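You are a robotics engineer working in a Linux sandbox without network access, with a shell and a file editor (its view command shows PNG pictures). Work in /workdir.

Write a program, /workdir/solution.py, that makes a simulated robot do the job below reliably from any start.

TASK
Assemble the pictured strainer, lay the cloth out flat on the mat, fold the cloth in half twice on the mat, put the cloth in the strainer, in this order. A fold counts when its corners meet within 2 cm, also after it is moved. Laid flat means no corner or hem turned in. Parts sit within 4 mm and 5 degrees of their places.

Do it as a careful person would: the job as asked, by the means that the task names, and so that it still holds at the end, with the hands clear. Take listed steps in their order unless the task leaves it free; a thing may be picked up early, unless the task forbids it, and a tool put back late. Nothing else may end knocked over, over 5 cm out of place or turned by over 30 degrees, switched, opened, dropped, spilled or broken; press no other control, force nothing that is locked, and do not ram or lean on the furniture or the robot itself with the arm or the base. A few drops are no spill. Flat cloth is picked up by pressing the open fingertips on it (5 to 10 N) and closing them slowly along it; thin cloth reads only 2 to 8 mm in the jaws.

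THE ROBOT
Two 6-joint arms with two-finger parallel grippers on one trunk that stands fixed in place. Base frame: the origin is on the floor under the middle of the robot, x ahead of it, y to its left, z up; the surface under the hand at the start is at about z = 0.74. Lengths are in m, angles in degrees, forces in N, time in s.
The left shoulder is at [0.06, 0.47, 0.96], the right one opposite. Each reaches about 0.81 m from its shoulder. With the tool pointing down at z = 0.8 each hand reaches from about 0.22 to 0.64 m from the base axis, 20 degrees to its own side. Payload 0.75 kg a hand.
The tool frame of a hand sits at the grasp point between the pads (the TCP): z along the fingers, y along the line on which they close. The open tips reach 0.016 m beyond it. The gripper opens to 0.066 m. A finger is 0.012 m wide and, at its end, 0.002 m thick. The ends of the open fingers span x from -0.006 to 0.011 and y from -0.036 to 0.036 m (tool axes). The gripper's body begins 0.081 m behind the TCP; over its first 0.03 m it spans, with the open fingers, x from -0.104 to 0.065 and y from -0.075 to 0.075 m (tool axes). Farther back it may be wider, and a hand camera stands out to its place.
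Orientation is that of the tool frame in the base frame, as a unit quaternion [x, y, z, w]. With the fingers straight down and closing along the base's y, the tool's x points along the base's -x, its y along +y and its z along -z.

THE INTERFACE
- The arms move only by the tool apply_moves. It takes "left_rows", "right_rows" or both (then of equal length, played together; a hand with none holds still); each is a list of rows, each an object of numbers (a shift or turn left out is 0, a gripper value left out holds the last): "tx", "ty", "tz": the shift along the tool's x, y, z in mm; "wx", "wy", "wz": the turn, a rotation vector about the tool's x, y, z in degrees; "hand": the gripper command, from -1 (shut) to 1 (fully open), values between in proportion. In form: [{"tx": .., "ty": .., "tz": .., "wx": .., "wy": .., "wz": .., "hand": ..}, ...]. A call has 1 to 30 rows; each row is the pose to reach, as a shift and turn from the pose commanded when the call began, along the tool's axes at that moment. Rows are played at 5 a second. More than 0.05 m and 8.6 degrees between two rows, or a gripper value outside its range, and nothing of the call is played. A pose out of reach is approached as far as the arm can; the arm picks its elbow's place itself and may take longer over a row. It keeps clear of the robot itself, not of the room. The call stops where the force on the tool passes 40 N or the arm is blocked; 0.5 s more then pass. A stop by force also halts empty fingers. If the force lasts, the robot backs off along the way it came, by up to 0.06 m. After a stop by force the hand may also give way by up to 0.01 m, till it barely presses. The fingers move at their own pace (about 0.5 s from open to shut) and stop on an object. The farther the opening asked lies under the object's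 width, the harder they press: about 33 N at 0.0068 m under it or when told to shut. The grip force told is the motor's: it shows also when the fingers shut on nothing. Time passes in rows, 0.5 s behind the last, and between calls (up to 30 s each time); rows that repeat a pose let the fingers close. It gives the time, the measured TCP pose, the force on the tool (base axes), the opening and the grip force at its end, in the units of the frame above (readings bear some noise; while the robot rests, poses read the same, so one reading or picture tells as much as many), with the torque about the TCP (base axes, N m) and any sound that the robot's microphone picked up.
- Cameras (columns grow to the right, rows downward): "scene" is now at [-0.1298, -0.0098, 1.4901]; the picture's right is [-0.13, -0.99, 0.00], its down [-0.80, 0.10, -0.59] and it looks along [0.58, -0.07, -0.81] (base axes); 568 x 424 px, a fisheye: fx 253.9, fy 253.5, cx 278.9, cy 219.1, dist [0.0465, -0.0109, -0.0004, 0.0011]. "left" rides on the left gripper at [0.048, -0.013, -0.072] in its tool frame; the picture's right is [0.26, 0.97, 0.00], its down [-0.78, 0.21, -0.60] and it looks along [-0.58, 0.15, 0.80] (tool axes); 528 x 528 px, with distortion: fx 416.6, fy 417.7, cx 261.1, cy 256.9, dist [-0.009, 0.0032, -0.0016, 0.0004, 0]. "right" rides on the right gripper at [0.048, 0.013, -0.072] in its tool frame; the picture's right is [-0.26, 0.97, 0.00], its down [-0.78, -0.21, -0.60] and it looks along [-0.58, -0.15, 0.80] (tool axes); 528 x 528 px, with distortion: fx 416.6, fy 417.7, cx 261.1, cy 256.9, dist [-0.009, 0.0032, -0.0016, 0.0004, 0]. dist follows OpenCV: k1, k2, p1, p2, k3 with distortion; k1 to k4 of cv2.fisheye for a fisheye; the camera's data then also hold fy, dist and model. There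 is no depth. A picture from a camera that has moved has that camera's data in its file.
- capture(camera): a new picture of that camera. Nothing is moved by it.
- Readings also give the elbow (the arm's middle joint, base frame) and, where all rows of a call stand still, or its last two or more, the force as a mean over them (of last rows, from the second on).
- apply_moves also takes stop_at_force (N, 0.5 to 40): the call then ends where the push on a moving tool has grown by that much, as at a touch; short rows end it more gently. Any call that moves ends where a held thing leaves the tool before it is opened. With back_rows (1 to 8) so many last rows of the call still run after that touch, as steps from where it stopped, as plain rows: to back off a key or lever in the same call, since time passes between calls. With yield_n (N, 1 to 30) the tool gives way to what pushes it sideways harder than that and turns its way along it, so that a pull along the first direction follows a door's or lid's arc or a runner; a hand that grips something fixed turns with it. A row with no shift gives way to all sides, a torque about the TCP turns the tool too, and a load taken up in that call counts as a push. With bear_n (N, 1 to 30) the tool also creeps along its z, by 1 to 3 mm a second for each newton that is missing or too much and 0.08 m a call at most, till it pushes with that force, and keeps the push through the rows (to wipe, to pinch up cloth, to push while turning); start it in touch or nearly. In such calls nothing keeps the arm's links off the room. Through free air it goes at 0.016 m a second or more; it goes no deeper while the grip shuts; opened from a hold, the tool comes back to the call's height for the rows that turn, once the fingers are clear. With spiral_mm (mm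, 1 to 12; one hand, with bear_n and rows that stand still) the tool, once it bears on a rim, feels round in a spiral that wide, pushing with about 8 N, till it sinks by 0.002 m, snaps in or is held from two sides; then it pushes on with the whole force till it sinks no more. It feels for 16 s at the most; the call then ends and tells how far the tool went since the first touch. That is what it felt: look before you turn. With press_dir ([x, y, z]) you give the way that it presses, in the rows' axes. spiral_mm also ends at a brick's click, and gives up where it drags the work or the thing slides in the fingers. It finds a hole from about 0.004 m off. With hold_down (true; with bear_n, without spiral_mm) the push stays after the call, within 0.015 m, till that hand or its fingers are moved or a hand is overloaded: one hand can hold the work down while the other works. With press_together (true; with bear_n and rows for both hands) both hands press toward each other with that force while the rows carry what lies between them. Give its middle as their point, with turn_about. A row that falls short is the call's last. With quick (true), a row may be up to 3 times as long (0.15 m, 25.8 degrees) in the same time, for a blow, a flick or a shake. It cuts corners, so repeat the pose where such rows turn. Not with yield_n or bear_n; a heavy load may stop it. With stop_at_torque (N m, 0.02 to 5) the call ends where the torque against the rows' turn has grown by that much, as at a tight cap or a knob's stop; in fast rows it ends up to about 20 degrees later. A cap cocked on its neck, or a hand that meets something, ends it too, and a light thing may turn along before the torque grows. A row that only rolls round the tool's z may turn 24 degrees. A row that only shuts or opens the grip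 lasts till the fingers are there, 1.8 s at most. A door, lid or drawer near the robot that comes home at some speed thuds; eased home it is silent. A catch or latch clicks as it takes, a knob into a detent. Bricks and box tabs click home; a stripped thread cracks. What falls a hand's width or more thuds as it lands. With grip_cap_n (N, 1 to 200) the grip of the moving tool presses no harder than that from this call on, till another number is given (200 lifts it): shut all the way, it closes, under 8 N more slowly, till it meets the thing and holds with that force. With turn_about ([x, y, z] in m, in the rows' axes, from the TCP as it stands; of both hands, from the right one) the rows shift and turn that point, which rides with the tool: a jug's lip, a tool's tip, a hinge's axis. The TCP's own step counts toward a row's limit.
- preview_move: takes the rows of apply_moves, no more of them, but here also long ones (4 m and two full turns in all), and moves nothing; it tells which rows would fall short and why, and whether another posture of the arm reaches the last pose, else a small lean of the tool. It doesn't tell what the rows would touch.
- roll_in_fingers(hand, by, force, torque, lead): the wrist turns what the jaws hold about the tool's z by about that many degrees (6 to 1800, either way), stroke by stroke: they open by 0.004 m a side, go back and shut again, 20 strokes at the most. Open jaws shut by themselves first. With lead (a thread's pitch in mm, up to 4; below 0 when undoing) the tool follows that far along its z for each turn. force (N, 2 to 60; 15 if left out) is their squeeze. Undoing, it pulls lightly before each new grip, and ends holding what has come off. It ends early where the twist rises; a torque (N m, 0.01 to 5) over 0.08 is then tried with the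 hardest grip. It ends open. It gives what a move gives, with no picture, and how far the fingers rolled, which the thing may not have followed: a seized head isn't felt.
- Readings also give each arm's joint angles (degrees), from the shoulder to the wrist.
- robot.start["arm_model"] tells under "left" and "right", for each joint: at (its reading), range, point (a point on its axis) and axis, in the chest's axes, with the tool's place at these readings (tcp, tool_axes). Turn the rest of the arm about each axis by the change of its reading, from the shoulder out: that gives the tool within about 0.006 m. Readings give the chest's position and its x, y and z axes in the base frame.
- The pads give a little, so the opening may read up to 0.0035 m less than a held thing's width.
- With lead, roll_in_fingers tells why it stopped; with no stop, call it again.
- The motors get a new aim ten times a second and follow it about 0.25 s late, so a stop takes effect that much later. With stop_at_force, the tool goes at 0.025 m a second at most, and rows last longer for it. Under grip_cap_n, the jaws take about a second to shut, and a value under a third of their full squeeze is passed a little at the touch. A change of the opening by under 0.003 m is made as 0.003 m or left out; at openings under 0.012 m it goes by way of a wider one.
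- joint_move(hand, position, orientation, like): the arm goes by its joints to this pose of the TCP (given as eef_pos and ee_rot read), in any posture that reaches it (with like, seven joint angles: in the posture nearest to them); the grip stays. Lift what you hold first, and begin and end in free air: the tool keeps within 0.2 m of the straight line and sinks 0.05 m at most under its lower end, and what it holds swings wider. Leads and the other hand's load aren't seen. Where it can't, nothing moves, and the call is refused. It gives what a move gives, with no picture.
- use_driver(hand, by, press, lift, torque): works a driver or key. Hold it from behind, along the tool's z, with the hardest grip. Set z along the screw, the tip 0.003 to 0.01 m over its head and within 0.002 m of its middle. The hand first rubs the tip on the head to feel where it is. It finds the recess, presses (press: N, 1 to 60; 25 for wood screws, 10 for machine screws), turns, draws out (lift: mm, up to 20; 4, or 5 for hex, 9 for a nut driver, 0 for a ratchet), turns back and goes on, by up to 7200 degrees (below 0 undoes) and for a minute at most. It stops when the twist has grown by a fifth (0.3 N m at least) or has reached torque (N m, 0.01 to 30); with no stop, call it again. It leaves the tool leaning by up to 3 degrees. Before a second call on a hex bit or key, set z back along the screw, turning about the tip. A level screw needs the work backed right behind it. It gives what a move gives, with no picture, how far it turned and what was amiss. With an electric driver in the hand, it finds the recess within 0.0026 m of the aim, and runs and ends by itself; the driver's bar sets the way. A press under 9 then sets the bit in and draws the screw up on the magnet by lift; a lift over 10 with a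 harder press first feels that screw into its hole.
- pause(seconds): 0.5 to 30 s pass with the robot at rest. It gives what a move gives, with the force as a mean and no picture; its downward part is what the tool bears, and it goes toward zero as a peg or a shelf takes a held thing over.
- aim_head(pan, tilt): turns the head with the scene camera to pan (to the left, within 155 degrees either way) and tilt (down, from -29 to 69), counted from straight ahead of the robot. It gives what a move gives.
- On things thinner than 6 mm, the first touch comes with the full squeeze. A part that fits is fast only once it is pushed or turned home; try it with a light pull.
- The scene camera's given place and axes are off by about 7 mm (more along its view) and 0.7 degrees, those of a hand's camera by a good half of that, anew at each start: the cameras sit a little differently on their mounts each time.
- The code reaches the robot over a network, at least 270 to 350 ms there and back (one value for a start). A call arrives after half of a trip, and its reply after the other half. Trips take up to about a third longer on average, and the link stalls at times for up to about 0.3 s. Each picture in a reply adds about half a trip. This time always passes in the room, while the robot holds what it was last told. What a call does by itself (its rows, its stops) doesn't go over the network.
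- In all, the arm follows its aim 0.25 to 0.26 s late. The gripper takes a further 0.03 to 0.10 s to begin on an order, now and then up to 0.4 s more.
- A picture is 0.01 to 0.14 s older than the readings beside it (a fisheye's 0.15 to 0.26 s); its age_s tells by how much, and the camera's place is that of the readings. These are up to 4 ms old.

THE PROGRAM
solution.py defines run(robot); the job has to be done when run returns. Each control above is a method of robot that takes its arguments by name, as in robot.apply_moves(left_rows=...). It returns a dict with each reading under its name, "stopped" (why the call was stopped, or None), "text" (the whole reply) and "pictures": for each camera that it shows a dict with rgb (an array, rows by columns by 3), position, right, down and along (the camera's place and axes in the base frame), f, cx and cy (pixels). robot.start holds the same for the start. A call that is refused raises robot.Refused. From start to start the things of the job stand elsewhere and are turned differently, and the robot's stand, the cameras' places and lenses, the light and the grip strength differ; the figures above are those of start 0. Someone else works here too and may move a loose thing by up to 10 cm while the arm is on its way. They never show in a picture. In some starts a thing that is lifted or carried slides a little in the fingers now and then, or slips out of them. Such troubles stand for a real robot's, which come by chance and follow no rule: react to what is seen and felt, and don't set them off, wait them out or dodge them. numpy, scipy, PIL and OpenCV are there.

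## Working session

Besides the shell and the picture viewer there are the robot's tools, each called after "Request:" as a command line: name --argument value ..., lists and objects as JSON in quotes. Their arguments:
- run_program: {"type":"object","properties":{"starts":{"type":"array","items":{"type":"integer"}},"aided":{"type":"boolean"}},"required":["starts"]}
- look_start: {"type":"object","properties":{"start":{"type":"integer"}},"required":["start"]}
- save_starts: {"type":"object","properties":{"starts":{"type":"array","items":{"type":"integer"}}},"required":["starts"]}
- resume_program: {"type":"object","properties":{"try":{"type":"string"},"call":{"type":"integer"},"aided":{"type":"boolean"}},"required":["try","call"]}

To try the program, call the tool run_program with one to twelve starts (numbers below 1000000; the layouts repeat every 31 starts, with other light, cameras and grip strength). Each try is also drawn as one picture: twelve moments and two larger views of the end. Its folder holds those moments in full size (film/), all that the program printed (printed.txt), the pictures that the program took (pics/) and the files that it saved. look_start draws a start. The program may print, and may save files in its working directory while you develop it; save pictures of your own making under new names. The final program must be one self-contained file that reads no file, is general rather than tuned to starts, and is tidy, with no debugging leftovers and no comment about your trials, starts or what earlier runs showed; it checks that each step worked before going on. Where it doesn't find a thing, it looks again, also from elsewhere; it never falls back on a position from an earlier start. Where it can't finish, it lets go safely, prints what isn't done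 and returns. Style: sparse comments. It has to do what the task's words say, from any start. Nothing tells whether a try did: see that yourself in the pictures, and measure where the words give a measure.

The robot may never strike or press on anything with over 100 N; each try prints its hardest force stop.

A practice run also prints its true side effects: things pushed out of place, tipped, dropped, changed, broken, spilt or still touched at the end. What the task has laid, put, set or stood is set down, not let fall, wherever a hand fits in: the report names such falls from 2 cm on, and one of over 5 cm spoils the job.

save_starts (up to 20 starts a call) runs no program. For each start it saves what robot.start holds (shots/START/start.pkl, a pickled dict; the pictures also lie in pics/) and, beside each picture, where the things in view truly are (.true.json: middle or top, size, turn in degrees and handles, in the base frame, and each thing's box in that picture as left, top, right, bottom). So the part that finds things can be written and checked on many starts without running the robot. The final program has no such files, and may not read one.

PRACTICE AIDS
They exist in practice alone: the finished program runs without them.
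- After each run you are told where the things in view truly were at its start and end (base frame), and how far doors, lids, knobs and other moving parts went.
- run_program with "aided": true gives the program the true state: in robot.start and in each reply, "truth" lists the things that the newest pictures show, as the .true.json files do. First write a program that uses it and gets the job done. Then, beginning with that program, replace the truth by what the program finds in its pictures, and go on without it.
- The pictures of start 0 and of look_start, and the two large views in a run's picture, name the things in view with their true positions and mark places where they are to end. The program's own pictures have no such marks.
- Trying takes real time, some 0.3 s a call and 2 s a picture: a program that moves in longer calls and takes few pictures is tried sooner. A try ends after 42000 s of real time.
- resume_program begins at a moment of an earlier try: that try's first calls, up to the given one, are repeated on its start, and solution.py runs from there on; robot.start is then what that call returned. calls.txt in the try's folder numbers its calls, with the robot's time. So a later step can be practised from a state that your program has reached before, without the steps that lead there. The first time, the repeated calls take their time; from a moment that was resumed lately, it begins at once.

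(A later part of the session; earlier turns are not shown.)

```bash
cd /workdir && cat src/75_steps.py && cat exp/e4.py && cat dry3.py
```

```text
# ---------------------------------------------------------------- spreading, folding and stowing the cloth

VARIANT = dict(hem=3, hem_release=0, one=0, one_release=0, two=0, two_release=0, stow=0)  # DBG
RELEASES = [dict(opening=0.06, still=True), dict(opening=0.024, sweep=0.035), dict(opening=0.05, sweep=0.012, lift=0.01)]  # DBG


def corner_pinch(corner, along, inward, style, layers=1, inset=0.011):
    """A pinch at a corner whose edges run along and inward, and how far along and inward it then holds the cloth."""
    if style == 4:
        diagonal = unit(along + inward)
        return Pinch(corner + diagonal * 0.014, heading(diagonal) + 90, 0.044, diagonal * 0.012), 0.019, 0.019
    if style in (5, 6):
        opening, outside, scoop = (0.024, -0.004, 0) if style == 5 else (0.028, 0.004, 4 * layers)
        return Pinch(corner + inward * inset + along * (opening / 2 - outside), heading(along), opening, along * opening / 2, scoop), opening - outside, inset
    opening, outside, scoop = [(0.03, 0.003, 4 * layers), (0.022, 0.003, 5 * layers), (0.022, -0.004, 0), (0.03, -0.004, 0)][style]
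    return Pinch(corner + along * inset + inward * (opening / 2 - outside), heading(inward), opening, inward * opening / 2, scoop), inset, opening - outside


def landing(end, way, length, drag):
    """A way for the fingertips that lays hanging cloth down so that it trails behind them."""
    s = np.linspace(0, 1, 8)[:, None]
    return list(end - way * (length + drag) * (1 - s) + UP * length * (1 - 0.25 * s - 0.75 * s ** 2.5))


def part(routes, first, end=None):
    return {arm: route[first:end] for arm, route in routes.items()}


class Laundry(Handling):
    def __init__(self, rig, mat, sieve):
        super().__init__(rig, mat, sieve)
        # The flat cloth's place: on the mat, and as far as it allows in both arms' reach.
        self.place = self.middle + [-0.024, np.clip(-self.middle[1], -0.03, 0.03), 0]

    def easy_turn(self, arm, point):
        """The turn about the vertical after which the wrist is in the middle of its range at point."""
        here = tips(arm.tool(arm.goal))
        yaw = heading(-upright(arm.tool(arm.goal))[1][:, 0])
        return arm.bearing(point) - arm.bearing(here) - wrap(yaw - arm.bearing(here))

    def let_go(self, way, style):
        options = dict(RELEASES[style])
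        self.release(way * (not options.pop('still', False)), **options)

    # ------------------------------------------------------------ spreading

    def hang_by_corner(self, sight, skip):
        """Lift the cloth by a corner and draw it down leftward over the mat, so that the opposite corner trails."""
        rig = self.rig
        corners = sight.corners[skip:] + sight.corners[:skip]
        for arm, corner in itertools.product(rig.arms, corners):
            pinches = {arm: Pinch(corner.place + corner.inward * 0.015, heading(corner.inward) + 90, 0.042, slack=45)}
            cost, poses = self.choose(pinches)
            if cost < 8:
                break
        else:
            raise Failed('no corner of the cloth is in reach')
        dbg('CORNER', arm.name, corner.place, corner.doubt, 'off', dbg_off(self, corner.place), cost)  # DBG
        if not self.pinch(pinches, poses):
            return False
        start, p = np.array([0.42, min(self.middle[1], self.middle[1] / 2 + 0.005), 1.13]), self.held_at()[arm]
        if arm is rig.right:
            start, end = start - [0.06, 0.08, 0.04], at([0.34, 0.13], MAT_TOP + 0.02)
        else:
            end = at(start + [0, 0.36, 0], MAT_TOP + 0.02)
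        inward = unit(at(start - p, 0))
        rising = [p + inward * 0.03 + UP * 0.11, at(p + inward * 0.11, 1.09), start]
        if not self.carry({arm: rising}, {arm: np.array([0, 0.6, 1]) * self.easy_turn(arm, start)}):
            return False
        rig.rest(1)
        return self.carry({arm: [start + [0, 0.02, -0.04], end]}, step=0.02) and arm is rig.left

    def open_out(self):
        """The right hand takes the hem near the trailing corner. Stretched and laid down, the cloth shows a whole hem."""
        rig, held = self.rig, self.held_at()[self.rig.left]
        sight = self.look(held - [0, 0.29, 0], 0.15)
        dbg_cloth('kite', self)  # DBG
        if not sight.found:
            return False
        tip = int(np.argmax(norm(sight.outline[:, :2] - held[:2])))
        walks = [sight.walk(tip, way * np.arange(160)) for way in (1, -1)]
        spot = min((walk[np.argmax(norm(walk - walk[0]) > 0.075)] for walk in walks), key=lambda p: p[0])
        inward = sight.inward(spot, 0.02)
        pinches = {rig.right: Pinch(spot + inward * 0.011, heading(inward), 0.032, slack=30)}
        poses = self.choose(pinches)[1]
        dbg('tip', sight.outline[tip], 'off', dbg_off(self, sight.outline[tip]), norm(sight.outline[tip] - held), 'spot', spot)  # DBG
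        if not poses or not self.pinch(pinches, poses):
            return False
        points = self.held_at()
        width, y = norm(points[rig.left] - points[rig.right]), self.middle[1] + 0.055

        def line(x, z, width):
            return {arm: np.array([x, y + arm.side * width / 2, z]) for arm in rig.arms}

        stages = [{arm: at(p - [0, arm.side * 0.02, 0], 0.83) for arm, p in points.items()}, line(0.35, 0.99, width - 0.04)]
        if not self.carry({arm: [stage[arm] for stage in stages] for arm in rig.arms}):
            return False
        if not self.carry({arm: [p] for arm, p in line(0.35, 0.99, width + 0.05).items()}, step=0.008):
            return False
        taut = tips(rig.left.tool())[1] - tips(rig.right.tool())[1]
        dbg('stretched', width, taut, dbg_widths(self))  # DBG
        stages = [line(0.33, 0.96, taut - 0.008), line(0.53, MAT_TOP + 0.014, taut - 0.008)]
        if not self.carry({arm: [stage[arm] for stage in stages] for arm in rig.arms}, step=0.02):
            return False
        self.release()
        return True

    def hem_job(self, sight, a, b):
        """Pinches at the corners a (left hand) and b, and the way from there to hanging over the mat's far side."""
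        rig, along = self.rig, unit(b.place - a.place)
        inward = np.cross(UP, along)
        inward *= np.sign(inward @ (sight.points.mean(0) - a.place))
        pinches = {}
        for arm, corner in zip(rig.arms, (a, b)):
            pinch, inset, depth = corner_pinch(corner.place, along * arm.side, inward, VARIANT['hem'])
            pinches[arm] = pinch._replace(slack=30)
        width = min(max(norm(b.place - a.place), 0.262), 0.272) - 2 * inset + 0.003
        middle, swing = (a.place + b.place) / 2 + inward * depth, wrap(-90 - heading(along))
        end = self.place + [depth - SIDE / 2, 0, 0.008]
        path = landing(end, toward(180), SIDE - depth, 0.015)
        lifts = [middle + inward * 0.01 + UP * 0.04, at(middle + inward * 0.04, 0.87), at(middle * 0.6 + path[0] * 0.4, 0.96),
                 at(middle * 0.3 + path[0] * 0.7, 1.02), path[0] + UP * 0.025]
        shares = [0, 0, 0.4, 0.8, 1] + [1] * len(path)
        widths = width - np.array([0.006, 0.02, 0.02, 0.01, 0] + [0] * len(path))
        routes = {arm: [p - spin(swing * s) @ along * arm.side * w / 2 for p, s, w in zip(lifts + path, shares, widths)] for arm in rig.arms}
        turns = dict.fromkeys(rig.arms, swing * np.array(shares))
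        cost, poses = self.choose(pinches, routes, turns)
        return cost + abs(swing) / 60 + 2 * ((spin(swing) @ inward)[0] < 0), pinches, poses, routes, turns

    def lay_by_hem(self, sight, hems):
        """Lift the cloth by two neighbouring corners and lay it on the mat toward the robot."""
        best = np.inf,
        for doubt, a, b in hems:
            for pair in ((a, b), (b, a)):
                if doubt < best[0] and pair[0].place[1] > pair[1].place[1] - 0.08:
                    job = self.hem_job(sight, *pair)
                    dbg('hem', doubt, job[0], [dbg_off(self, c.place) for c in pair], [c.place[:2] for c in pair])  # DBG
                    best = min(best, (doubt + job[0] / 2,) + job[1:], key=lambda b: b[0])
        if best[0] == np.inf:
            raise Failed('no hem of the cloth is in reach')
        _, pinches, poses, routes, turns = best
        if not (self.pinch(pinches, poses) and self.carry(part(routes, 0, 1)) and self.carry(part(routes, 1, 5), part(turns, 1, 5))):
            return False
        self.rig.rest(0.8)
        if not self.carry(part(routes, 5), step=0.018):
            return False
        dbg_cloth('laid', self)  # DBG
        self.let_go(toward(180), VARIANT['hem_release'])
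        return True

    def lies_flat(self, sight):
        if sight.area < 0.93:
            return False
        corners, sides, stray = sight.rectangle()
        dbg('flat?', sight.area, mm(sides[:3]), mm(sides[3:]), stray, [dbg_off(self, p) for p in corners], corners.mean(0) - self.place, heading(corners[3] + corners[2] - corners[0] - corners[1]))  # DBG
        return (sides.min() > 0.256 and stray < 0.012 and norm((corners.mean(0) - self.place)[:2]) < 0.03
                and abs(heading(corners[3] + corners[2] - corners[0] - corners[1])) < 8)

    def spread(self, sight=None):
        """Lay the cloth flat on the mat; returns the sight of it."""
        hem_tries = misses = 0
        for _ in range(14):
            sight = sight or self.find()
            DBG['pairs'] = None; dbg_cloth('STATE', self)  # DBG
            if self.lies_flat(sight):
                return sight
            hems = [hem for hem in sight.hems() if hem[0] < 13]
            by_hem = hems and sight.area > 0.42 and hem_tries < (3 if sight.area > 0.7 else 2)
            try:
                if by_hem:
                    hem_tries += 1
                    done = self.lay_by_hem(sight, hems[:3])
                else:
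                    hem_tries = 0
                    done = self.hang_by_corner(sight, misses % 3) and self.open_out()
                    misses = 0 if done else misses + 1
            except Failed as trouble:
                dbg('TROUBLE', trouble)  # DBG
                hem_tries, done = 3 if by_hem else 0, False
            dbg('STEP', 'hem' if by_hem else 'corner', done, dbg_widths(self))  # DBG
            if self.holding:
                self.put_down()
            sight = self.find(self.place + [0, 0.03 * (not by_hem), 0] if done else sight.middle)
        raise Failed('the cloth could not be laid flat')

    # ------------------------------------------------------------ folding

    def fold(self, pinches, ends, way, release):
        """Make the pinches and carry them over to the ends in a low arch."""
        angles = np.radians(np.arange(20, 181, 20))[:, None]
        routes = {}
        for arm, pinch in pinches.items():
            start = at(pinch.spot + pinch.slide, MAT_TOP)
            routes[arm] = list(start + (ends[arm] - start) * (1 - np.cos(angles)) / 2 + UP * 0.07 * np.sin(angles))
        cost, poses = self.choose(pinches, routes)
        dbg('fold plan', cost)  # DBG
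        if not poses:
            raise Failed('the hands do not reach across the cloth')
        if not self.pinch(pinches, poses) or not self.carry(part(routes, 0, 1), step=0.015):
            dbg('FOLD MISSED', dbg_widths(self))  # DBG
            return False
        dbg_cloth('lifted', self, DBG['pairs']); dbg(dbg_widths(self))  # DBG
        if not self.carry(part(routes, 1), step=0.02):
            dbg('FOLD LOST', dbg_widths(self))  # DBG
            return False
        self.rig.settle(self.holding, 0.002, 2, 2)
        dbg_cloth('carried', self, DBG['pairs']); dbg(dbg_widths(self), [(mm(tips(arm.tool()) - ends[arm]), int(norm(upright(arm.tool())[0]))) for arm in ends]); [self.rig.look(arm) for arm in ends]  # DBG
        self.let_go(way, release)
        return True

    def fold_once(self, sight):
        """The far corners onto the near ones."""
        near_left, near_right, far_right, far_left = sight.rectangle()[0]
        way, pinches, ends = unit(near_left + near_right - far_left - far_right), {}, {}
        DBG['pairs'] = [(dbg_ids(self, a)[0], dbg_ids(self, b)[0]) for a, b in ((far_left, near_left), (far_right, near_right))]  # DBG
        spare = max(0, norm(near_left - near_right) - norm(far_left - far_right) - 0.002) / 2
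        for arm, far, near in zip(self.rig.arms, (far_left, far_right), (near_left, near_right)):
            pinches[arm], inset, depth = corner_pinch(far, unit(far_right - far_left) * arm.side, unit(near - far), VARIANT['one'])
            ends[arm] = at(near + unit(near_right - near_left) * arm.side * (inset + spare) - way * depth, MAT_TOP + 0.008)
        return self.fold(pinches, ends, way, VARIANT['one_release'])

    def fold_again(self, sight):
        """The left end onto the right one: the left hand takes the two corners, the right hand the end of the fold."""
        rig = self.rig
        near_left, near_right, far_right, far_left = sight.quad()
        way, across = unit(near_right + far_right - near_left - far_left), unit(far_left + far_right - near_left - near_right)
        DBG['pairs'] = [(a, b) for a in dbg_ids(self, near_left, 2) for b in dbg_ids(self, near_right, 2)]  # DBG
        pinch, inset, depth = corner_pinch(near_left, across, way, VARIANT['two'], 2)
        pinches, ends = {rig.left: pinch}, {rig.left: at(near_right + across * inset - way * depth, MAT_TOP + 0.012)}
        for depth in np.arange(0.012, 0.06, 0.006):
            pinches[rig.right] = Pinch(far_left + way * depth - across * 0.01, heading(-across), 0.028, -across * 0.012, slack=15)
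            if any(self.grips(rig.right, pinches[rig.right], flip) for flip in (90, -90)):
                break
        dbg('fold end depth', depth)  # DBG
        ends[rig.right] = at(far_right - way * depth - across * 0.022, MAT_TOP + 0.016)
        return self.fold(pinches, ends, way, VARIANT['two_release'])

    # ------------------------------------------------------------ stowing

    def stow(self, sight):
        """Take the four corners together and lay the folded cloth into the sieve."""
        arm, quad = self.rig.right, sight.quad()
        diagonal = unit(quad[3] - quad[1])
        depth, opening = [(0.018, 0.056), (0.025, 0.066)][VARIANT['stow']]
        pinches = {arm: Pinch(quad[1] + diagonal * depth, heading(diagonal) + 90, opening)}
        mesh, length = self.sieve[:3, 3] + UP * MESH_HEIGHT, norm(quad[3] - quad[1]) - depth
        start = pinches[arm].spot
        path = landing(mesh - diagonal * (length - depth) / 2 + UP * 0.012, -diagonal, length, -0.02)
        route = [start + diagonal * 0.01 + UP * 0.035, start + diagonal * 0.06 + UP * 0.13, at(start + diagonal * 0.1, 1.02), at(path[0], 1.02)]
        self.rig.park(self.rig.left)
        cost, poses = self.choose(pinches, {arm: route + path})
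        dbg('stow plan', cost)  # DBG
        if not poses:
            raise Failed('the folded cloth is out of reach')
        if not self.pinch(pinches, poses):
            return False
        dbg_cloth('stack pinched', self, []); self.rig.look(arm)  # DBG
        if not self.carry({arm: route[:3]}, step=0.02):
            return False
        dbg_cloth('stack lifted', self, []); dbg(dbg_widths(self)); self.rig.look()  # DBG
        if not self.carry({arm: route[3:]}, step=0.02):
            return False
        self.rig.rest(1)
        if not self.carry({arm: path}, step=0.016):
            return False
        dbg_cloth('stack laid', self, [])  # DBG
        self.release(opening=0.04)
        return True


def cloth_trials(robot, rig, mat, sieve, s, plan='1 12 12s', limit=1500):
    work = Laundry(rig, mat, sieve)
    sight = None
    for t, steps in enumerate(plan.split()):
        VARIANT.update(hem=(3, 2)[(s + t) % 2], hem_release=(s // 2 + t) % 3, one=(s + 2 * t + t // 2) % 6, one_release=(s // 6 + s + t) % 3,
                       two=(0, 4, 6)[(s + t) % 3], two_release=(s // 3 + t) % 3, stow=s % 2)
        dbg('VARIANT', s, t, VARIANT)
        for attempt in range(3):
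            if DBG['t'] > limit:
                return
            sight = work.spread(sight)
            dbg_cloth('FLAT', work)
            done = work.fold_once(sight)
            if work.holding:
                work.put_down()
            sight = work.find(work.place - [0.06 * done, 0, 0], 0.17 if done else 0.19)
            if done:
                break
            VARIANT['one'] = (VARIANT['one'] + 1) % 6; dbg('VARIANT', s, t, VARIANT)
        q, sides, stray = sight.rectangle()
        dbg_cloth('FOLD1', work, DBG['pairs']); dbg('strip', sight.area, np.round(sides * 1000), stray)
        if '2' in steps and sight.area < 0.6:
            try:
                done = work.fold_again(sight)
            except Failed as e:
                dbg('TROUBLE', e); done = False
            if work.holding:
                work.put_down()
            sight = work.find(work.place - [0.06, 0.06 * done, 0], 0.14 if done else 0.19)
            q, sides, stray = sight.rectangle()
            dbg_cloth('FOLD2', work, DBG['pairs']); dbg('square', done, sight.area, np.round(sides * 1000), stray)
            if 's' in steps and sight.area < 0.36:
                done = work.stow(sight)
                if work.holding:
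                    work.put_down()
                sight = work.look(sieve[:3, 3], 0.13)
                dbg_cloth('STOWED', work, []); dbg(done, sight.area)
    rig.park()


def run(robot):
    rig = Rig(robot)
    mat = calibrate(rig)
    note('cal', mat=mat, cams={a.name: (a.balance, a.fingers) for a in rig.arms} | {'scene': (rig.scene_balance, None)}, true_mat=np.array(truth('mat')[0]['top']))
    try:
        sieve = assemble(rig, mat)
        note('state', sieve=sieve, mat=mat, scene=(rig.scene_error, rig.scene_balance), arms={a.name: dict(a.__dict__) for a in rig.arms})
        cloth_trials(robot, rig, mat, sieve, which(robot))
    except Exception as e:
        dbg('FAILED', e, traceback.format_exc()); print('FAILED', e)
"""dry3.py [steps]: plans every cloth step kinematically on made-up outlines, for each place of the mat"""
import sys,os,pickle,time,numpy as np,cv2,replay,traceback
os.environ['DBGLOG']='/tmp/dbg.txt'
m=replay.module(); rows=[0]; worst={}
def play(rig,paths,widths=None,forces=None,**o):
    for i in range(len(next(iter(paths.values())))):
        for arm,p in paths.items():
            worst['jump']=max(worst.get('jump',0),np.abs(p[i]-arm.goal).max()); arm.goal=arm.q=arm.aim=p[i]; arm.width=0.002
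        worst['gap']=min(worst.get('gap',1),m.hand_gap(*(a.tool() for a in rig.arms)))
    rows[0]+=len(p); return True
def sync(rig,arm,q): arm.goal=arm.q=arm.aim=q; arm.lost=False
m.Rig.play=play; m.Rig.sync=sync; m.Rig.rest=lambda *a:None; m.Rig.settle=lambda *a:True; m.Rig.look=lambda rig,arm=None:None; m.last_force=lambda a:0
Real=m.Sight
def made(poly):
    s=Real.__new__(Real); poly=np.array(poly,float); s.plan=plan=m.Plan(m.at(poly.mean(0),m.MAT_TOP+0.001),0.3,0.3,0.001)
    mask=np.zeros(plan.shape,np.uint8); cv2.fillPoly(mask,[np.int32(np.round(plan.cell(poly)[:,::-1]))],1); s.mask=mask>0
    s.outline=plan.place(cv2.findContours(mask,0,1)[0][0][:,0,::-1]); s.points=plan.points[s.mask]; s.maps=[]
    s.area=s.mask.sum()*1e-6/m.SIDE**2; s.found=s.whole=True; s.middle=s.points.mean(0); s.shading=lambda p:0.02; return s
def setup(my):
    st=pickle.load(open('state/6.pkl','rb'))[1]; rig=m.Rig.__new__(m.Rig); rig.stopped=None
    rig.left,rig.right=rig.arms=m.Arm.__new__(m.Arm),m.Arm.__new__(m.Arm)
    for arm,name in zip(rig.arms,('left','right')):
        arm.lens=(np.array([417.,417.]),np.array([261.,257.])); arm.__dict__.update(st['arms'][name])
    d=np.array([0,my-st['mat'][1,3],0]); return m.Laundry(rig,m.shifted(st['mat'],d),m.shifted(st['sieve'],d))
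def rect(c,hx,hy,a=0): return [(c+m.spin(a)@[x,y,0])[:2] for x,y in ((-hx,hy),(-hx,-hy),(hx,-hy),(hx,hy))]
if __name__=='__main__':
  for my in (-0.05,0,0.05,0.1):
    w=setup(my); p=w.place; nxt=[None]; m.Sight=lambda *a,**k:nxt[0]
    def corner():
        nxt[0]=made([(0.42,min(my,my/2)+0.36),(0.35,min(my,my/2)+0.06),(0.41,min(my,my/2)),(0.48,min(my,my/2)+0.08)])
        w.look(np.array([0.6,my+0.33,0.74])); return w.hang_by_corner(made([(0.68,my+0.38),(0.58,my+0.39),(0.55,my+0.3),(0.57,my+0.25),(0.6,my+0.23),(0.66,my+0.27)]),0) and w.open_out()
    def hem(poly):
        s=made(poly); w.look(s.middle); return w.lay_by_hem(s,s.hems()[:1])
    def var(f,**k):
        def g(): m.VARIANT.update(k); return f()
        return g
    one=lambda:(w.look(p),w.fold_once(made(rect(p,.135,.135,2))))[1]
    two=lambda:(w.look(p-[.06,0,0],.17),w.fold_again(made(rect(p-[.0675,0,0],.069,.135,2))))[1]
    stow=lambda:(w.look(p-[.06,.06,0],.14),w.stow(made(rect(p-[.0675,.0675,0],.069,.069,2))),w.look(w.sieve[:3,3],.13))[1]
    steps=dict(corner=corner,tri=lambda:hem([(0.53,my+0.23),(0.31,my+0.06),(0.47,my-0.155),(0.53,my-0.11)]),strip=lambda:hem(rect(p-[.0675,0,0],.069,.135)),
        side=lambda:hem(rect(p,.135,.11)),one0=var(one,one=0),one4=var(one,one=4),one5=var(one,one=5,one_release=1),two0=var(two,two=0,two_release=1),two4=var(two,two=4),two6=var(two,two=6),stow0=var(stow,stow=0),stow1=var(stow,stow=1))
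    out=[]
    for name,f in steps.items():
        if sys.argv[1:] and name not in sys.argv[1:]: continue
        rows[0]=0; worst.clear(); t=time.time(); m.dbg('=====',my,name)
        try: r=f()
        except m.Failed as e: r='FAILED '+str(e); m.dbg(traceback.format_exc()); w.holding=[]
        print(my,name,r,'rows',rows[0],'cpu %.1f'%(time.time()-t),{k:round(float(v),3) for k,v in worst.items()},flush=True)
```

```bash
cd /workdir && cat src/10_core.py src/20_arm.py
```

```text
"""Assemble the strainer, lay the cloth flat, fold it twice and put it in the strainer."""
import collections
import contextlib
import functools
import itertools

import cv2
import numpy as np
from scipy.ndimage import map_coordinates, maximum_filter1d
from scipy.spatial.transform import Rotation

TABLE = 0.74
MAT_TOP = TABLE + 0.004
UP = np.array([0.0, 0.0, 1.0])


class Failed(Exception):
    """A step that could not be completed."""


# ---------------------------------------------------------------- geometry

def unit(v):
    v = np.asarray(v, float)
    return v / np.maximum(np.linalg.norm(v, axis=-1, keepdims=True), 1e-12)


def norm(v):
    return np.linalg.norm(v, axis=-1)


def turn(rotvec):
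    return cv2.Rodrigues(np.asarray(rotvec, float))[0]


def rotvec(R):
    return Rotation.from_matrix(R).as_rotvec()


def spin(degrees):
    return turn(UP * np.radians(degrees))


def heading(v):
    return np.degrees(np.arctan2(v[1], v[0]))


def toward(degrees):
    return spin(degrees)[:, 0]


def wrap(degrees, period=360):
    return (degrees + period / 2) % period - period / 2


def at(p, z):
    return np.array([p[0], p[1], z], float)


def pose(p, R=np.eye(3)):
    T = np.eye(4)
    T[:3, :3], T[:3, 3] = R, p
    return T


def apply(T, points):
    return np.asarray(points, float) @ T[:3, :3].T + T[:3, 3]


def inverse(T):
    return pose(-T[:3, :3].T @ T[:3, 3], T[:3, :3].T)


def shifted(T, v):
    return pose(T[:3, 3] + v, T[:3, :3])


def backed(T, distance):
    return shifted(T, -T[:3, 2] * distance)


def nudged(T, x):
    """T shifted by x[:3] and turned about its own origin by x[3:], in base axes."""
    return pose(T[:3, 3] + x[:3], turn(x[3:]) @ T[:3, :3])


def difference(A, B):
    """The nudge that takes B to A."""
    return np.r_[A[:3, 3] - B[:3, 3], rotvec(A[:3, :3] @ B[:3, :3].T)]


def orthonormal(M):
    U, _, V = np.linalg.svd(np.asarray(M, float))
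    return U @ V


def tool_down(yaw, lean=0.0, lean_heading=None):
    """Fingers down, the hand camera looking along yaw; the tips then swung by lean toward lean_heading."""
    axis = np.cross(toward(yaw if lean_heading is None else lean_heading), UP)
    return turn(axis * np.radians(lean)) @ spin(yaw) @ np.diag([-1.0, 1.0, -1.0])


def least_squares(residuals, x, scale=1.0, steps=5):
    """Gauss-Newton with Cauchy weights; x is in units of its prior spread about zero."""
    x = np.array(x, float)
    for _ in range(steps):
        r = residuals(x)
        J = np.stack([(residuals(x + 1e-3 * e) - r) / 1e-3 for e in np.eye(len(x))], 1)
        w = 1 / (1 + (r / scale) ** 2)
        x -= np.linalg.solve(J.T @ (J * w[:, None]) + np.eye(len(x)), J.T @ (w * r) + x)
    return x


def disc(radius):
    size = 2 * int(round(radius)) + 1
    return cv2.getStructuringElement(cv2.MORPH_ELLIPSE, (size, size))


def blur(image, sigma):
    return cv2.GaussianBlur(np.asarray(image, np.float32), (0, 0), sigma)


def largest(mask):
    count, labels, stats, _ = cv2.connectedComponentsWithStats(mask.astype(np.uint8))
    if count < 2:
        return np.zeros(mask.shape, bool)
    return labels == 1 + np.argmax(stats[1:, cv2.CC_STAT_AREA])


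# ---------------------------------------------------------------- pictures

class View:
    """One picture with its lens, its pose T and colour features."""

    def __init__(self, picture, balance, hidden=None):
        self.raw = np.asarray(picture['rgb'])[..., :3]
        axes = np.array([picture['right'], picture['down'], picture['along']]).T
        self.given = self.T = pose(picture['position'], orthonormal(axes))
        self.f = np.array([picture['f'], picture.get('fy', picture['f'])])
        self.c = np.array([picture['cx'], picture['cy']])
        self.dist = np.array(picture['dist'], float)
        self.fisheye = picture['model'] == 'fisheye'
        self.hidden = np.zeros(self.raw.shape[:2], bool) if hidden is None else hidden
        self.develop(balance)

    def develop(self, balance):
        self.rgb = self.raw.astype(np.float32) * np.float32(balance)
        logs = np.log(blur(self.rgb, 0.5 if self.fisheye else 0.8) + 4)
        self.red = logs[..., 0] - logs[..., 1]
        self.blue = logs[..., 2] - logs[..., 1]
        self.light = logs[..., 1]
        self.dark = self.raw.max(2) < 55

    @property
    def eye(self):
        return self.T[:3, 3]

    def project(self, points):
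        X = (np.asarray(points, float) - self.eye) @ self.T[:3, :3]
        d = self.dist
        if self.fisheye:
            r = np.hypot(X[..., 0], X[..., 1]) + 1e-12
            t = np.arctan2(r, X[..., 2])
            gain = t * np.polyval([d[3], d[2], d[1], d[0], 1], t * t) / r
            return X[..., :2] * gain[..., None] * self.f + self.c
        z = np.maximum(X[..., 2], 1e-3)
        x, y = X[..., 0] / z, X[..., 1] / z
        r2 = np.minimum(x * x + y * y, 2)
        k = np.polyval([d[4], d[1], d[0], 1], r2)
        u = x * k + 2 * d[2] * x * y + d[3] * (r2 + 2 * x * x)
        v = y * k + 2 * d[3] * x * y + d[2] * (r2 + 2 * y * y)
        return np.stack([u, v], -1) * self.f + self.c

    def own_rays(self, pixels):
        K = np.array([[self.f[0], 0, self.c[0]], [0, self.f[1], self.c[1]], [0, 0, 1]])
        undistort = cv2.fisheye.undistortPoints if self.fisheye else cv2.undistortPoints
        flat = undistort(np.asarray(pixels, float).reshape(-1, 1, 2), K, self.dist).reshape(-1, 2)
        return np.c_[flat, np.ones(len(flat))]

    def land(self, own_rays, z):
        rays = own_rays @ self.T[:3, :3].T
        return self.eye + rays * ((z - self.eye[2]) / rays[:, 2])[:, None]

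    @staticmethod
    def sample(image, pixels, outside=0.0):
        return map_coordinates(np.asarray(image, np.float32), [pixels[..., 1], pixels[..., 0]], order=1, cval=outside)


class Plan:
    """A level grid onto which pictures are mapped; rows run along x, columns along y."""

    def __init__(self, centre, half_x, half_y, step):
        self.step = step
        self.origin = np.array([centre[0] - half_x, centre[1] - half_y])
        self.z = centre[2]
        self.shape = (int(round(2 * half_x / step)) + 1, int(round(2 * half_y / step)) + 1)
        self.points = self.place(np.stack(np.indices(self.shape), -1))

    def place(self, cells):
        xy = self.origin + np.asarray(cells) * self.step
        return np.concatenate([xy, np.full(xy.shape[:-1] + (1,), self.z)], -1)

    def cell(self, points):
        return (np.asarray(points)[..., :2] - self.origin) / self.step

    def map(self, view, *images):
        """The images on the grid, and last where the view sees it."""
        uv = view.project(self.points).astype(np.float32)
        maps = [cv2.remap(np.asarray(i, np.float32), uv, None, cv2.INTER_LINEAR) for i in images + (~view.hidden,)]
        return maps[:-1] + [maps[-1] > 0.99]

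    def read(self, image, points):
        return View.sample(image, self.cell(points)[..., ::-1])

    def box(self, mask):
        """Middle, side lengths and heading of the smallest rectangle round the mask."""
        centre, size, angle = cv2.minAreaRect(np.argwhere(mask).astype(np.float32))
        return self.place(centre), np.array(size) * self.step, angle


# ---------------------------------------------------------------- arms

JOINTS = [0, 1, 3, 4, 5, 6]
FULL_OPEN = 0.066
TIP = 0.016
TRUNK_FRONT = 0.18
# The soft joints: spring rates, sag per N m of gravity torque and half the friction band.
STIFFNESS = np.array([43.0, 265.0, 227.0, 10.4, 37.0, 10.4])
SAG = np.radians([0.0, 0.19, 0.22, 1.6, 0.6, 0.0])
BAND = np.radians([0.22, 0.58, 0.35, 0.08, 0.05, 0.2])
# Spread of the unknown errors: the arm's base pose, the joints' zeros and the camera's mount.
ERROR_SPREAD = np.r_[[0.005] * 3, [0.01] * 3, [0.015] * 3, [0.05] * 3, [0.003] * 3, [0.005] * 3]


class Arm:
    """Kinematics, calibration and command state of one arm. Joint angles are as the motors read them."""

    def __init__(self, name, start):
        model = start['arm_model'][name]
        chest = np.array(start['chest position'])
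        self.name = name
        self.side = 1 if name == 'left' else -1
        self.home = np.radians(model['at'])[JOINTS]
        self.limits = np.radians(model['range'])[JOINTS]
        self.points = np.array(model['point'])[JOINTS] + chest
        self.axes = unit(np.array(model['axis'])[JOINTS])
        self.tcp = pose(np.array(model['tcp']) + chest, orthonormal(np.array(model['tool_axes']).T))
        self.shoulder = self.points[1]
        camera = View(start['pictures'][name], 1)
        self.given_mount, self.lens = inverse(self.tcp) @ camera.given, (camera.f, camera.c)
        self.set_errors(np.zeros(18))
        self.q = self.goal = self.home.copy()
        self.aim = None
        self.lost = True
        self.way = np.zeros(6)
        self.bias = np.zeros(6)
        self.width = start[name + '_width']
        self.balance = np.ones(3)
        self.fingers = None

    def set_errors(self, errors):
        self.base = nudged(pose(self.shoulder), errors[:6]) @ pose(-self.shoulder)
        self.zeros = errors[6:12]
        self.mount = nudged(self.given_mount, errors[12:])

    def chain(self, q):
        R, t = np.eye(3), np.zeros(3)
        points, axes = np.empty((6, 3)), np.empty((6, 3))
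        for i in range(6):
            points[i], axes[i] = R @ self.points[i] + t, R @ self.axes[i]
            Q = turn(axes[i] * (q[i] - self.home[i]))
            R, t = Q @ R, Q @ (t - points[i]) + points[i]
        return pose(t, R) @ self.tcp, points, axes

    def jacobian(self, q):
        T, points, axes = self.chain(q)
        return T, np.r_[np.cross(axes, T[:3, 3] - points).T, axes.T]

    def solve(self, target, q):
        """Joint angles that put the nominal chain at the target, or None."""
        for _ in range(30):
            T, J = self.jacobian(q)
            error = difference(target, T)
            if np.abs(error).max() < 2e-5:
                return q
            step = np.linalg.solve(J.T @ J + 1e-6 * np.eye(6), J.T @ error)
            q = q + step * min(1, 0.6 / np.abs(step).max())
        return None

    def tool(self, q=None):
        """Where the tool truly is."""
        return self.base @ self.chain((self.q if q is None else q) + self.zeros)[0]

    def reach(self, T, near=None, margin=3.0):
        """Joint angles for a true tool pose, with the elbow up and clear of limits and singularities, or None."""
        target = inverse(self.base) @ T
        wrist = apply(target, [0, 0, -norm(self.points[4] - self.tcp[:3, 3])])
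        if wrist[0] < TRUNK_FRONT and abs(wrist[1]) < 0.25:
            return None
        wrist = wrist - self.shoulder
        if norm(wrist) > norm(self.points[2] - self.shoulder) + norm(self.points[4] - self.points[2]):
            return None
        if near is None:
            q = np.radians([heading(wrist) * self.axes[0, 2], 20, 95, 0, 50, 0])
            seed, _, axes = self.chain(q)
            q[5] = difference(target, seed)[3:] @ axes[5]
        else:
            q = near + self.zeros
        q = self.solve(target, q)
        if q is None:
            return None
        q = wrap(q, 2 * np.pi) - self.zeros
        low = np.maximum(self.limits[:, 0], np.radians([-180, -180, 22, -110, 8, -180]))
        high = np.minimum(self.limits[:, 1], np.radians([180, 180, 165, 110, 180, 180]))
        return q if np.all((q > low + np.radians(margin)) & (q < high - np.radians(margin))) else None

    def command(self, q, force):
        """The joint command that brings the arm to q against gravity and friction, and pushes with force."""
        T, points, axes = self.chain(q)
        masses = [((points[1] + points[2]) / 2, 0.8, 1), ((points[2] + points[4]) / 2, 0.7, 2),
                  (points[4] + 0.09 * T[:3, 2], 0.6, 5)]
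        gravity = sum((np.cross(p - points, -9.8 * m * UP) * axes).sum(1) * (np.arange(6) <= last)
                      for p, m, last in masses)
        torque = np.cross(axes, T[:3, 3] - points) @ force
        return q - SAG * gravity + BAND * self.way + self.bias + torque / STIFFNESS

    def read(self, reply):
        q = np.radians(reply[self.name + '_joint angles'])[JOINTS]
        T, J = self.jacobian(q)
        error = np.array(reply[self.name + '_eef_pos']) - T[:3, 3]
        self.q = q + J[:3].T @ np.linalg.solve(J[:3] @ J[:3].T + 0.01 * np.eye(3), error)
        self.width = reply[self.name + '_width']
        self.grip_force = reply[self.name + '_grasp_force']

    def bearing(self, p):
        return heading(np.asarray(p)[:2] - self.shoulder[:2])

    def drawn_in(self, T, distance):
        return shifted(T, -toward(self.bearing(T[:3, 3])) * distance)

    def leaned_out(self, R, p, degrees):
        return turn(np.cross(toward(self.bearing(p)), UP) * np.radians(degrees)) @ R

    def viewpoint(self, target, R, distance, pixel_row=-0.2):
        """The tool pose from which the hand camera sees the target, a little off the fingers' side of the picture."""
        ray = R @ self.mount[:3, :3] @ unit([0, pixel_row, 1])
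        return pose(target - ray * distance - R @ self.mount[:3, 3], R)


class Rig:
    """The robot: both arms, in true poses, and the cameras."""

    def __init__(self, robot):
        self.robot = robot
        self.left, self.right = self.arms = Arm('left', robot.start), Arm('right', robot.start)
        self.scene_error = np.zeros(6)
        self.scene_balance = np.ones(3)
        self.stopped = None

    def other(self, arm):
        return self.right if arm is self.left else self.left

    def take(self, reply):
        for arm in self.arms:
            arm.read(reply)
        self.stopped = reply['stopped'] or next((line for line in reply['text'].splitlines() if 'out of reach' in line), None)

    def look(self, arm=None):
        """A picture of the arm's hand camera, or of the scene camera."""
        name = arm.name if arm else 'scene'
        picture = self.robot.capture(camera=name)['pictures'][name]
        if arm is None:
            view = View(picture, self.scene_balance)
            view.T = nudged(view.given, self.scene_error)
        else:
            view = View(picture, arm.balance, arm.fingers)
            q = arm.solve(view.given @ inverse(arm.given_mount), arm.q)
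            view.q = arm.q = arm.q if q is None else q
            view.T = arm.tool() @ arm.mount
        view.arm = arm
        dbg_view(view)  # DBG
        return view

    def rise(self, arm, height, width=None):
        """Straight up, drawing in toward the shoulder if the arm would not reach."""
        T = arm.tool(arm.goal)
        for inward in np.arange(0, 0.2, 0.01):
            goal = arm.drawn_in(shifted(T, UP * height), inward)
            if arm.reach(goal, arm.goal) is not None:
                return self.move(arm, goal, step=0.025, width=width)

    def look_at(self, arm, target, yaw, lean, distance, pixel_row=-0.1):
        """A picture of the target from the reachable pose nearest to the wanted one."""
        for extra in (0, 4, 8, 12, 16, 20, 24, 28, 32, 36, 40, 45, 50, -8, -16, -24):
            R = arm.leaned_out(tool_down(yaw, lean), target, extra)
            T = arm.viewpoint(target, R, distance + 0.002 * max(extra, 0), pixel_row)
            if T[2, 3] > 0.87 and arm.reach(T, margin=4) is not None:
                self.travel({arm: T}, FULL_OPEN)
                return [self.look(arm)]
        return []

    def rest(self, seconds):
        self.take(self.robot.pause(seconds=seconds))

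    def sync(self, arm, q):
        """Go to q by a joint move, after which the commanded pose is known."""
        arm.way, arm.bias = np.sign(q - arm.q), np.zeros(6)
        aim = arm.command(q, np.zeros(3))
        T = arm.chain(aim)[0]
        self.take(self.robot.joint_move(hand=arm.name, position=T[:3, 3].tolist(),
                                        orientation=Rotation.from_matrix(T[:3, :3]).as_quat().tolist(),
                                        like=np.insert(np.degrees(aim), 2, 0.0).tolist()))
        arm.goal, arm.aim, arm.lost = q, aim, False

    def play(self, paths, widths=None, forces=None, **options):
        """Follow joint paths of equal length. Widths and forces may be given per arm, as one value or one per row."""
        count = len(next(iter(paths.values())))
        aims, grips = {}, {}
        for arm, path in paths.items():
            push = np.broadcast_to((forces or {}).get(arm, np.zeros(3)), (count, 3))
            aims[arm] = [arm.aim]
            for before, q, force in zip([arm.goal] + list(path), path, push):
                arm.way = np.where(np.abs(q - before) > np.radians(0.03), np.sign(q - before), arm.way)
                aims[arm].append(arm.command(q, force))
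            if (widths or {}).get(arm) is not None:
                grips[arm] = np.broadcast_to(widths[arm], count)
            arm.goal = path[-1]
        rows = []
        for i in range(count):
            steps = [difference(arm.chain(a[i + 1])[0], arm.chain(a[i])[0]) for arm, a in aims.items()]
            parts = int(max(max(norm(s[:3]) / 0.048, np.degrees(norm(s[3:])) / 8.3) for s in steps)) + 1
            rows += [(i, {arm: a[i] + (a[i + 1] - a[i]) * k / parts for arm, a in aims.items()})
                     for k in range(1, parts + 1)]
        for first in range(0, len(rows), 30):
            batch = rows[first:first + 30]
            call = {arm.name + '_rows': [self.row(arm, row[arm], grips[arm][i] if arm in grips else None)
                                         for i, row in batch] for arm in paths}
            self.take(self.robot.apply_moves(**call, **options))
            for arm in paths:
                arm.aim = batch[-1][1][arm]
            dbg_play(self, paths, forces, first + 30 >= len(rows))  # DBG
            if self.stopped:
                for arm in paths:
                    arm.goal, arm.lost, arm.bias = arm.q, True, np.zeros(6)
                    arm.aim = arm.command(arm.q, np.zeros(3))
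                return False
        return True

    @staticmethod
    def row(arm, aim, width):
        step = inverse(arm.chain(arm.aim)[0]) @ arm.chain(aim)[0]
        values = np.r_[step[:3, 3] * 1000, np.degrees(rotvec(step[:3, :3]))]
        row = dict(zip(('tx', 'ty', 'tz', 'wx', 'wy', 'wz'), values.tolist()))
        if width is not None:
            row['hand'] = float(np.clip(2 * width / FULL_OPEN - 1, -1, 1))
        return row

    @staticmethod
    def lines(routes, step, begin=None):
        """Joint paths along straight lines through each arm's poses, all arms passing them together."""
        paths = {arm: [begin[arm] if begin else arm.goal] for arm in routes}
        for leg in zip(*routes.values()):
            starts = [arm.tool(paths[arm][-1]) for arm in routes]
            moves = [difference(T, S) for T, S in zip(leg, starts)]
            count = int(max(max(norm(m[:3]) / step, np.degrees(norm(m[3:])) / 7) for m in moves)) + 1
            for arm, S, m in zip(routes, starts, moves):
                for k in range(1, count + 1):
                    T = nudged(S, m * k / count)
                    ways = (arm.reach(arm.drawn_in(T, inward), paths[arm][-1], margin=0) for inward in np.arange(0, 0.08, 0.003))
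                    q = next((q for q in ways if q is not None), None)
                    if q is None or np.abs(q - paths[arm][-1]).max() > 1:
                        raise Failed(f'the {arm.name} arm does not reach its way')
                    paths[arm].append(q)
        return {arm: path[1:] for arm, path in paths.items()}

    def follow(self, routes, step=0.035, **options):
        for arm, route in routes.items():
            arm.bias = arm.bias * np.exp(-norm(route[-1][:3, 3] - arm.tool(arm.goal)[:3, 3]) / 0.1)
        return self.play(self.lines(routes, step), **options)

    def move(self, arm, *poses, step=0.035, width=None, force=np.zeros(3), **options):
        return self.follow({arm: poses}, step, widths={arm: width}, forces={arm: force}, **options)

    def travel(self, goals, widths=None):
        """Free moves by the joints, for hands that are above the things on the table."""
        paths = {}
        for arm, T in goals.items():
            q = arm.reach(T, margin=0)
            if q is None:
                raise Failed(f'the {arm.name} arm does not reach its goal')
            if arm.aim is None:
                self.sync(arm, q)
            elif arm.lost:
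                self.sync(arm, arm.q)
            paths[arm], arm.bias = q, np.zeros(6)
        count = 1
        for arm, q in paths.items():
            marks = [arm.tool(arm.goal + (q - arm.goal) * t) for t in np.linspace(0, 1, 9)]
            moves = np.array([difference(b, a) for a, b in zip(marks, marks[1:])])
            count = max(count, int(8 * max(norm(moves[:, :3]).max() / 0.044, np.degrees(norm(moves[:, 3:]).max()) / 7.8)) + 1)
        return self.play({arm: np.linspace(arm.goal, q, count + 1)[1:] for arm, q in paths.items()},
                         widths if isinstance(widths, dict) else dict.fromkeys(paths, widths))

    def settle(self, arms, tolerance=0.001, turn_tolerance=0.5, tries=4):
        """Correct what sag and friction have left between the arms and their goals."""
        for _ in range(tries):
            off = [arm for arm in arms if not self.arrived(arm, tolerance, turn_tolerance)]
            if not off:
                return True
            for arm in off:
                error = arm.goal - arm.q
                error[np.abs(error) < np.radians([0.05, 0.05, 0.05, 0.12, 0.08, 0.25])] = 0
                arm.way = np.where(error * arm.way > 0, arm.way, np.where(error == 0, arm.way, np.sign(error) * 0.9))
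                arm.bias = arm.bias + 0.7 * np.clip(error, -0.04, 0.04)
            self.play({arm: [arm.goal] for arm in off})
        return all(self.arrived(arm, tolerance, turn_tolerance) for arm in arms)

    @staticmethod
    def arrived(arm, tolerance, turn_tolerance):
        error = difference(arm.tool(arm.goal), arm.tool())
        return norm(error[:3]) < tolerance and np.degrees(norm(error[3:])) < turn_tolerance

    def grip(self, arms, width, force=np.zeros(3), **options):
        return self.play({arm: [arm.goal] for arm in arms}, {arm: width for arm in arms},
                         {arm: force for arm in arms}, **options)

    @staticmethod
    def parked(arm):
        return pose([0.34, 0.56 * arm.side, 0.98], tool_down(0))

    def park(self, *arms):
        self.travel({arm: self.parked(arm) for arm in arms or self.arms}, FULL_OPEN)
```

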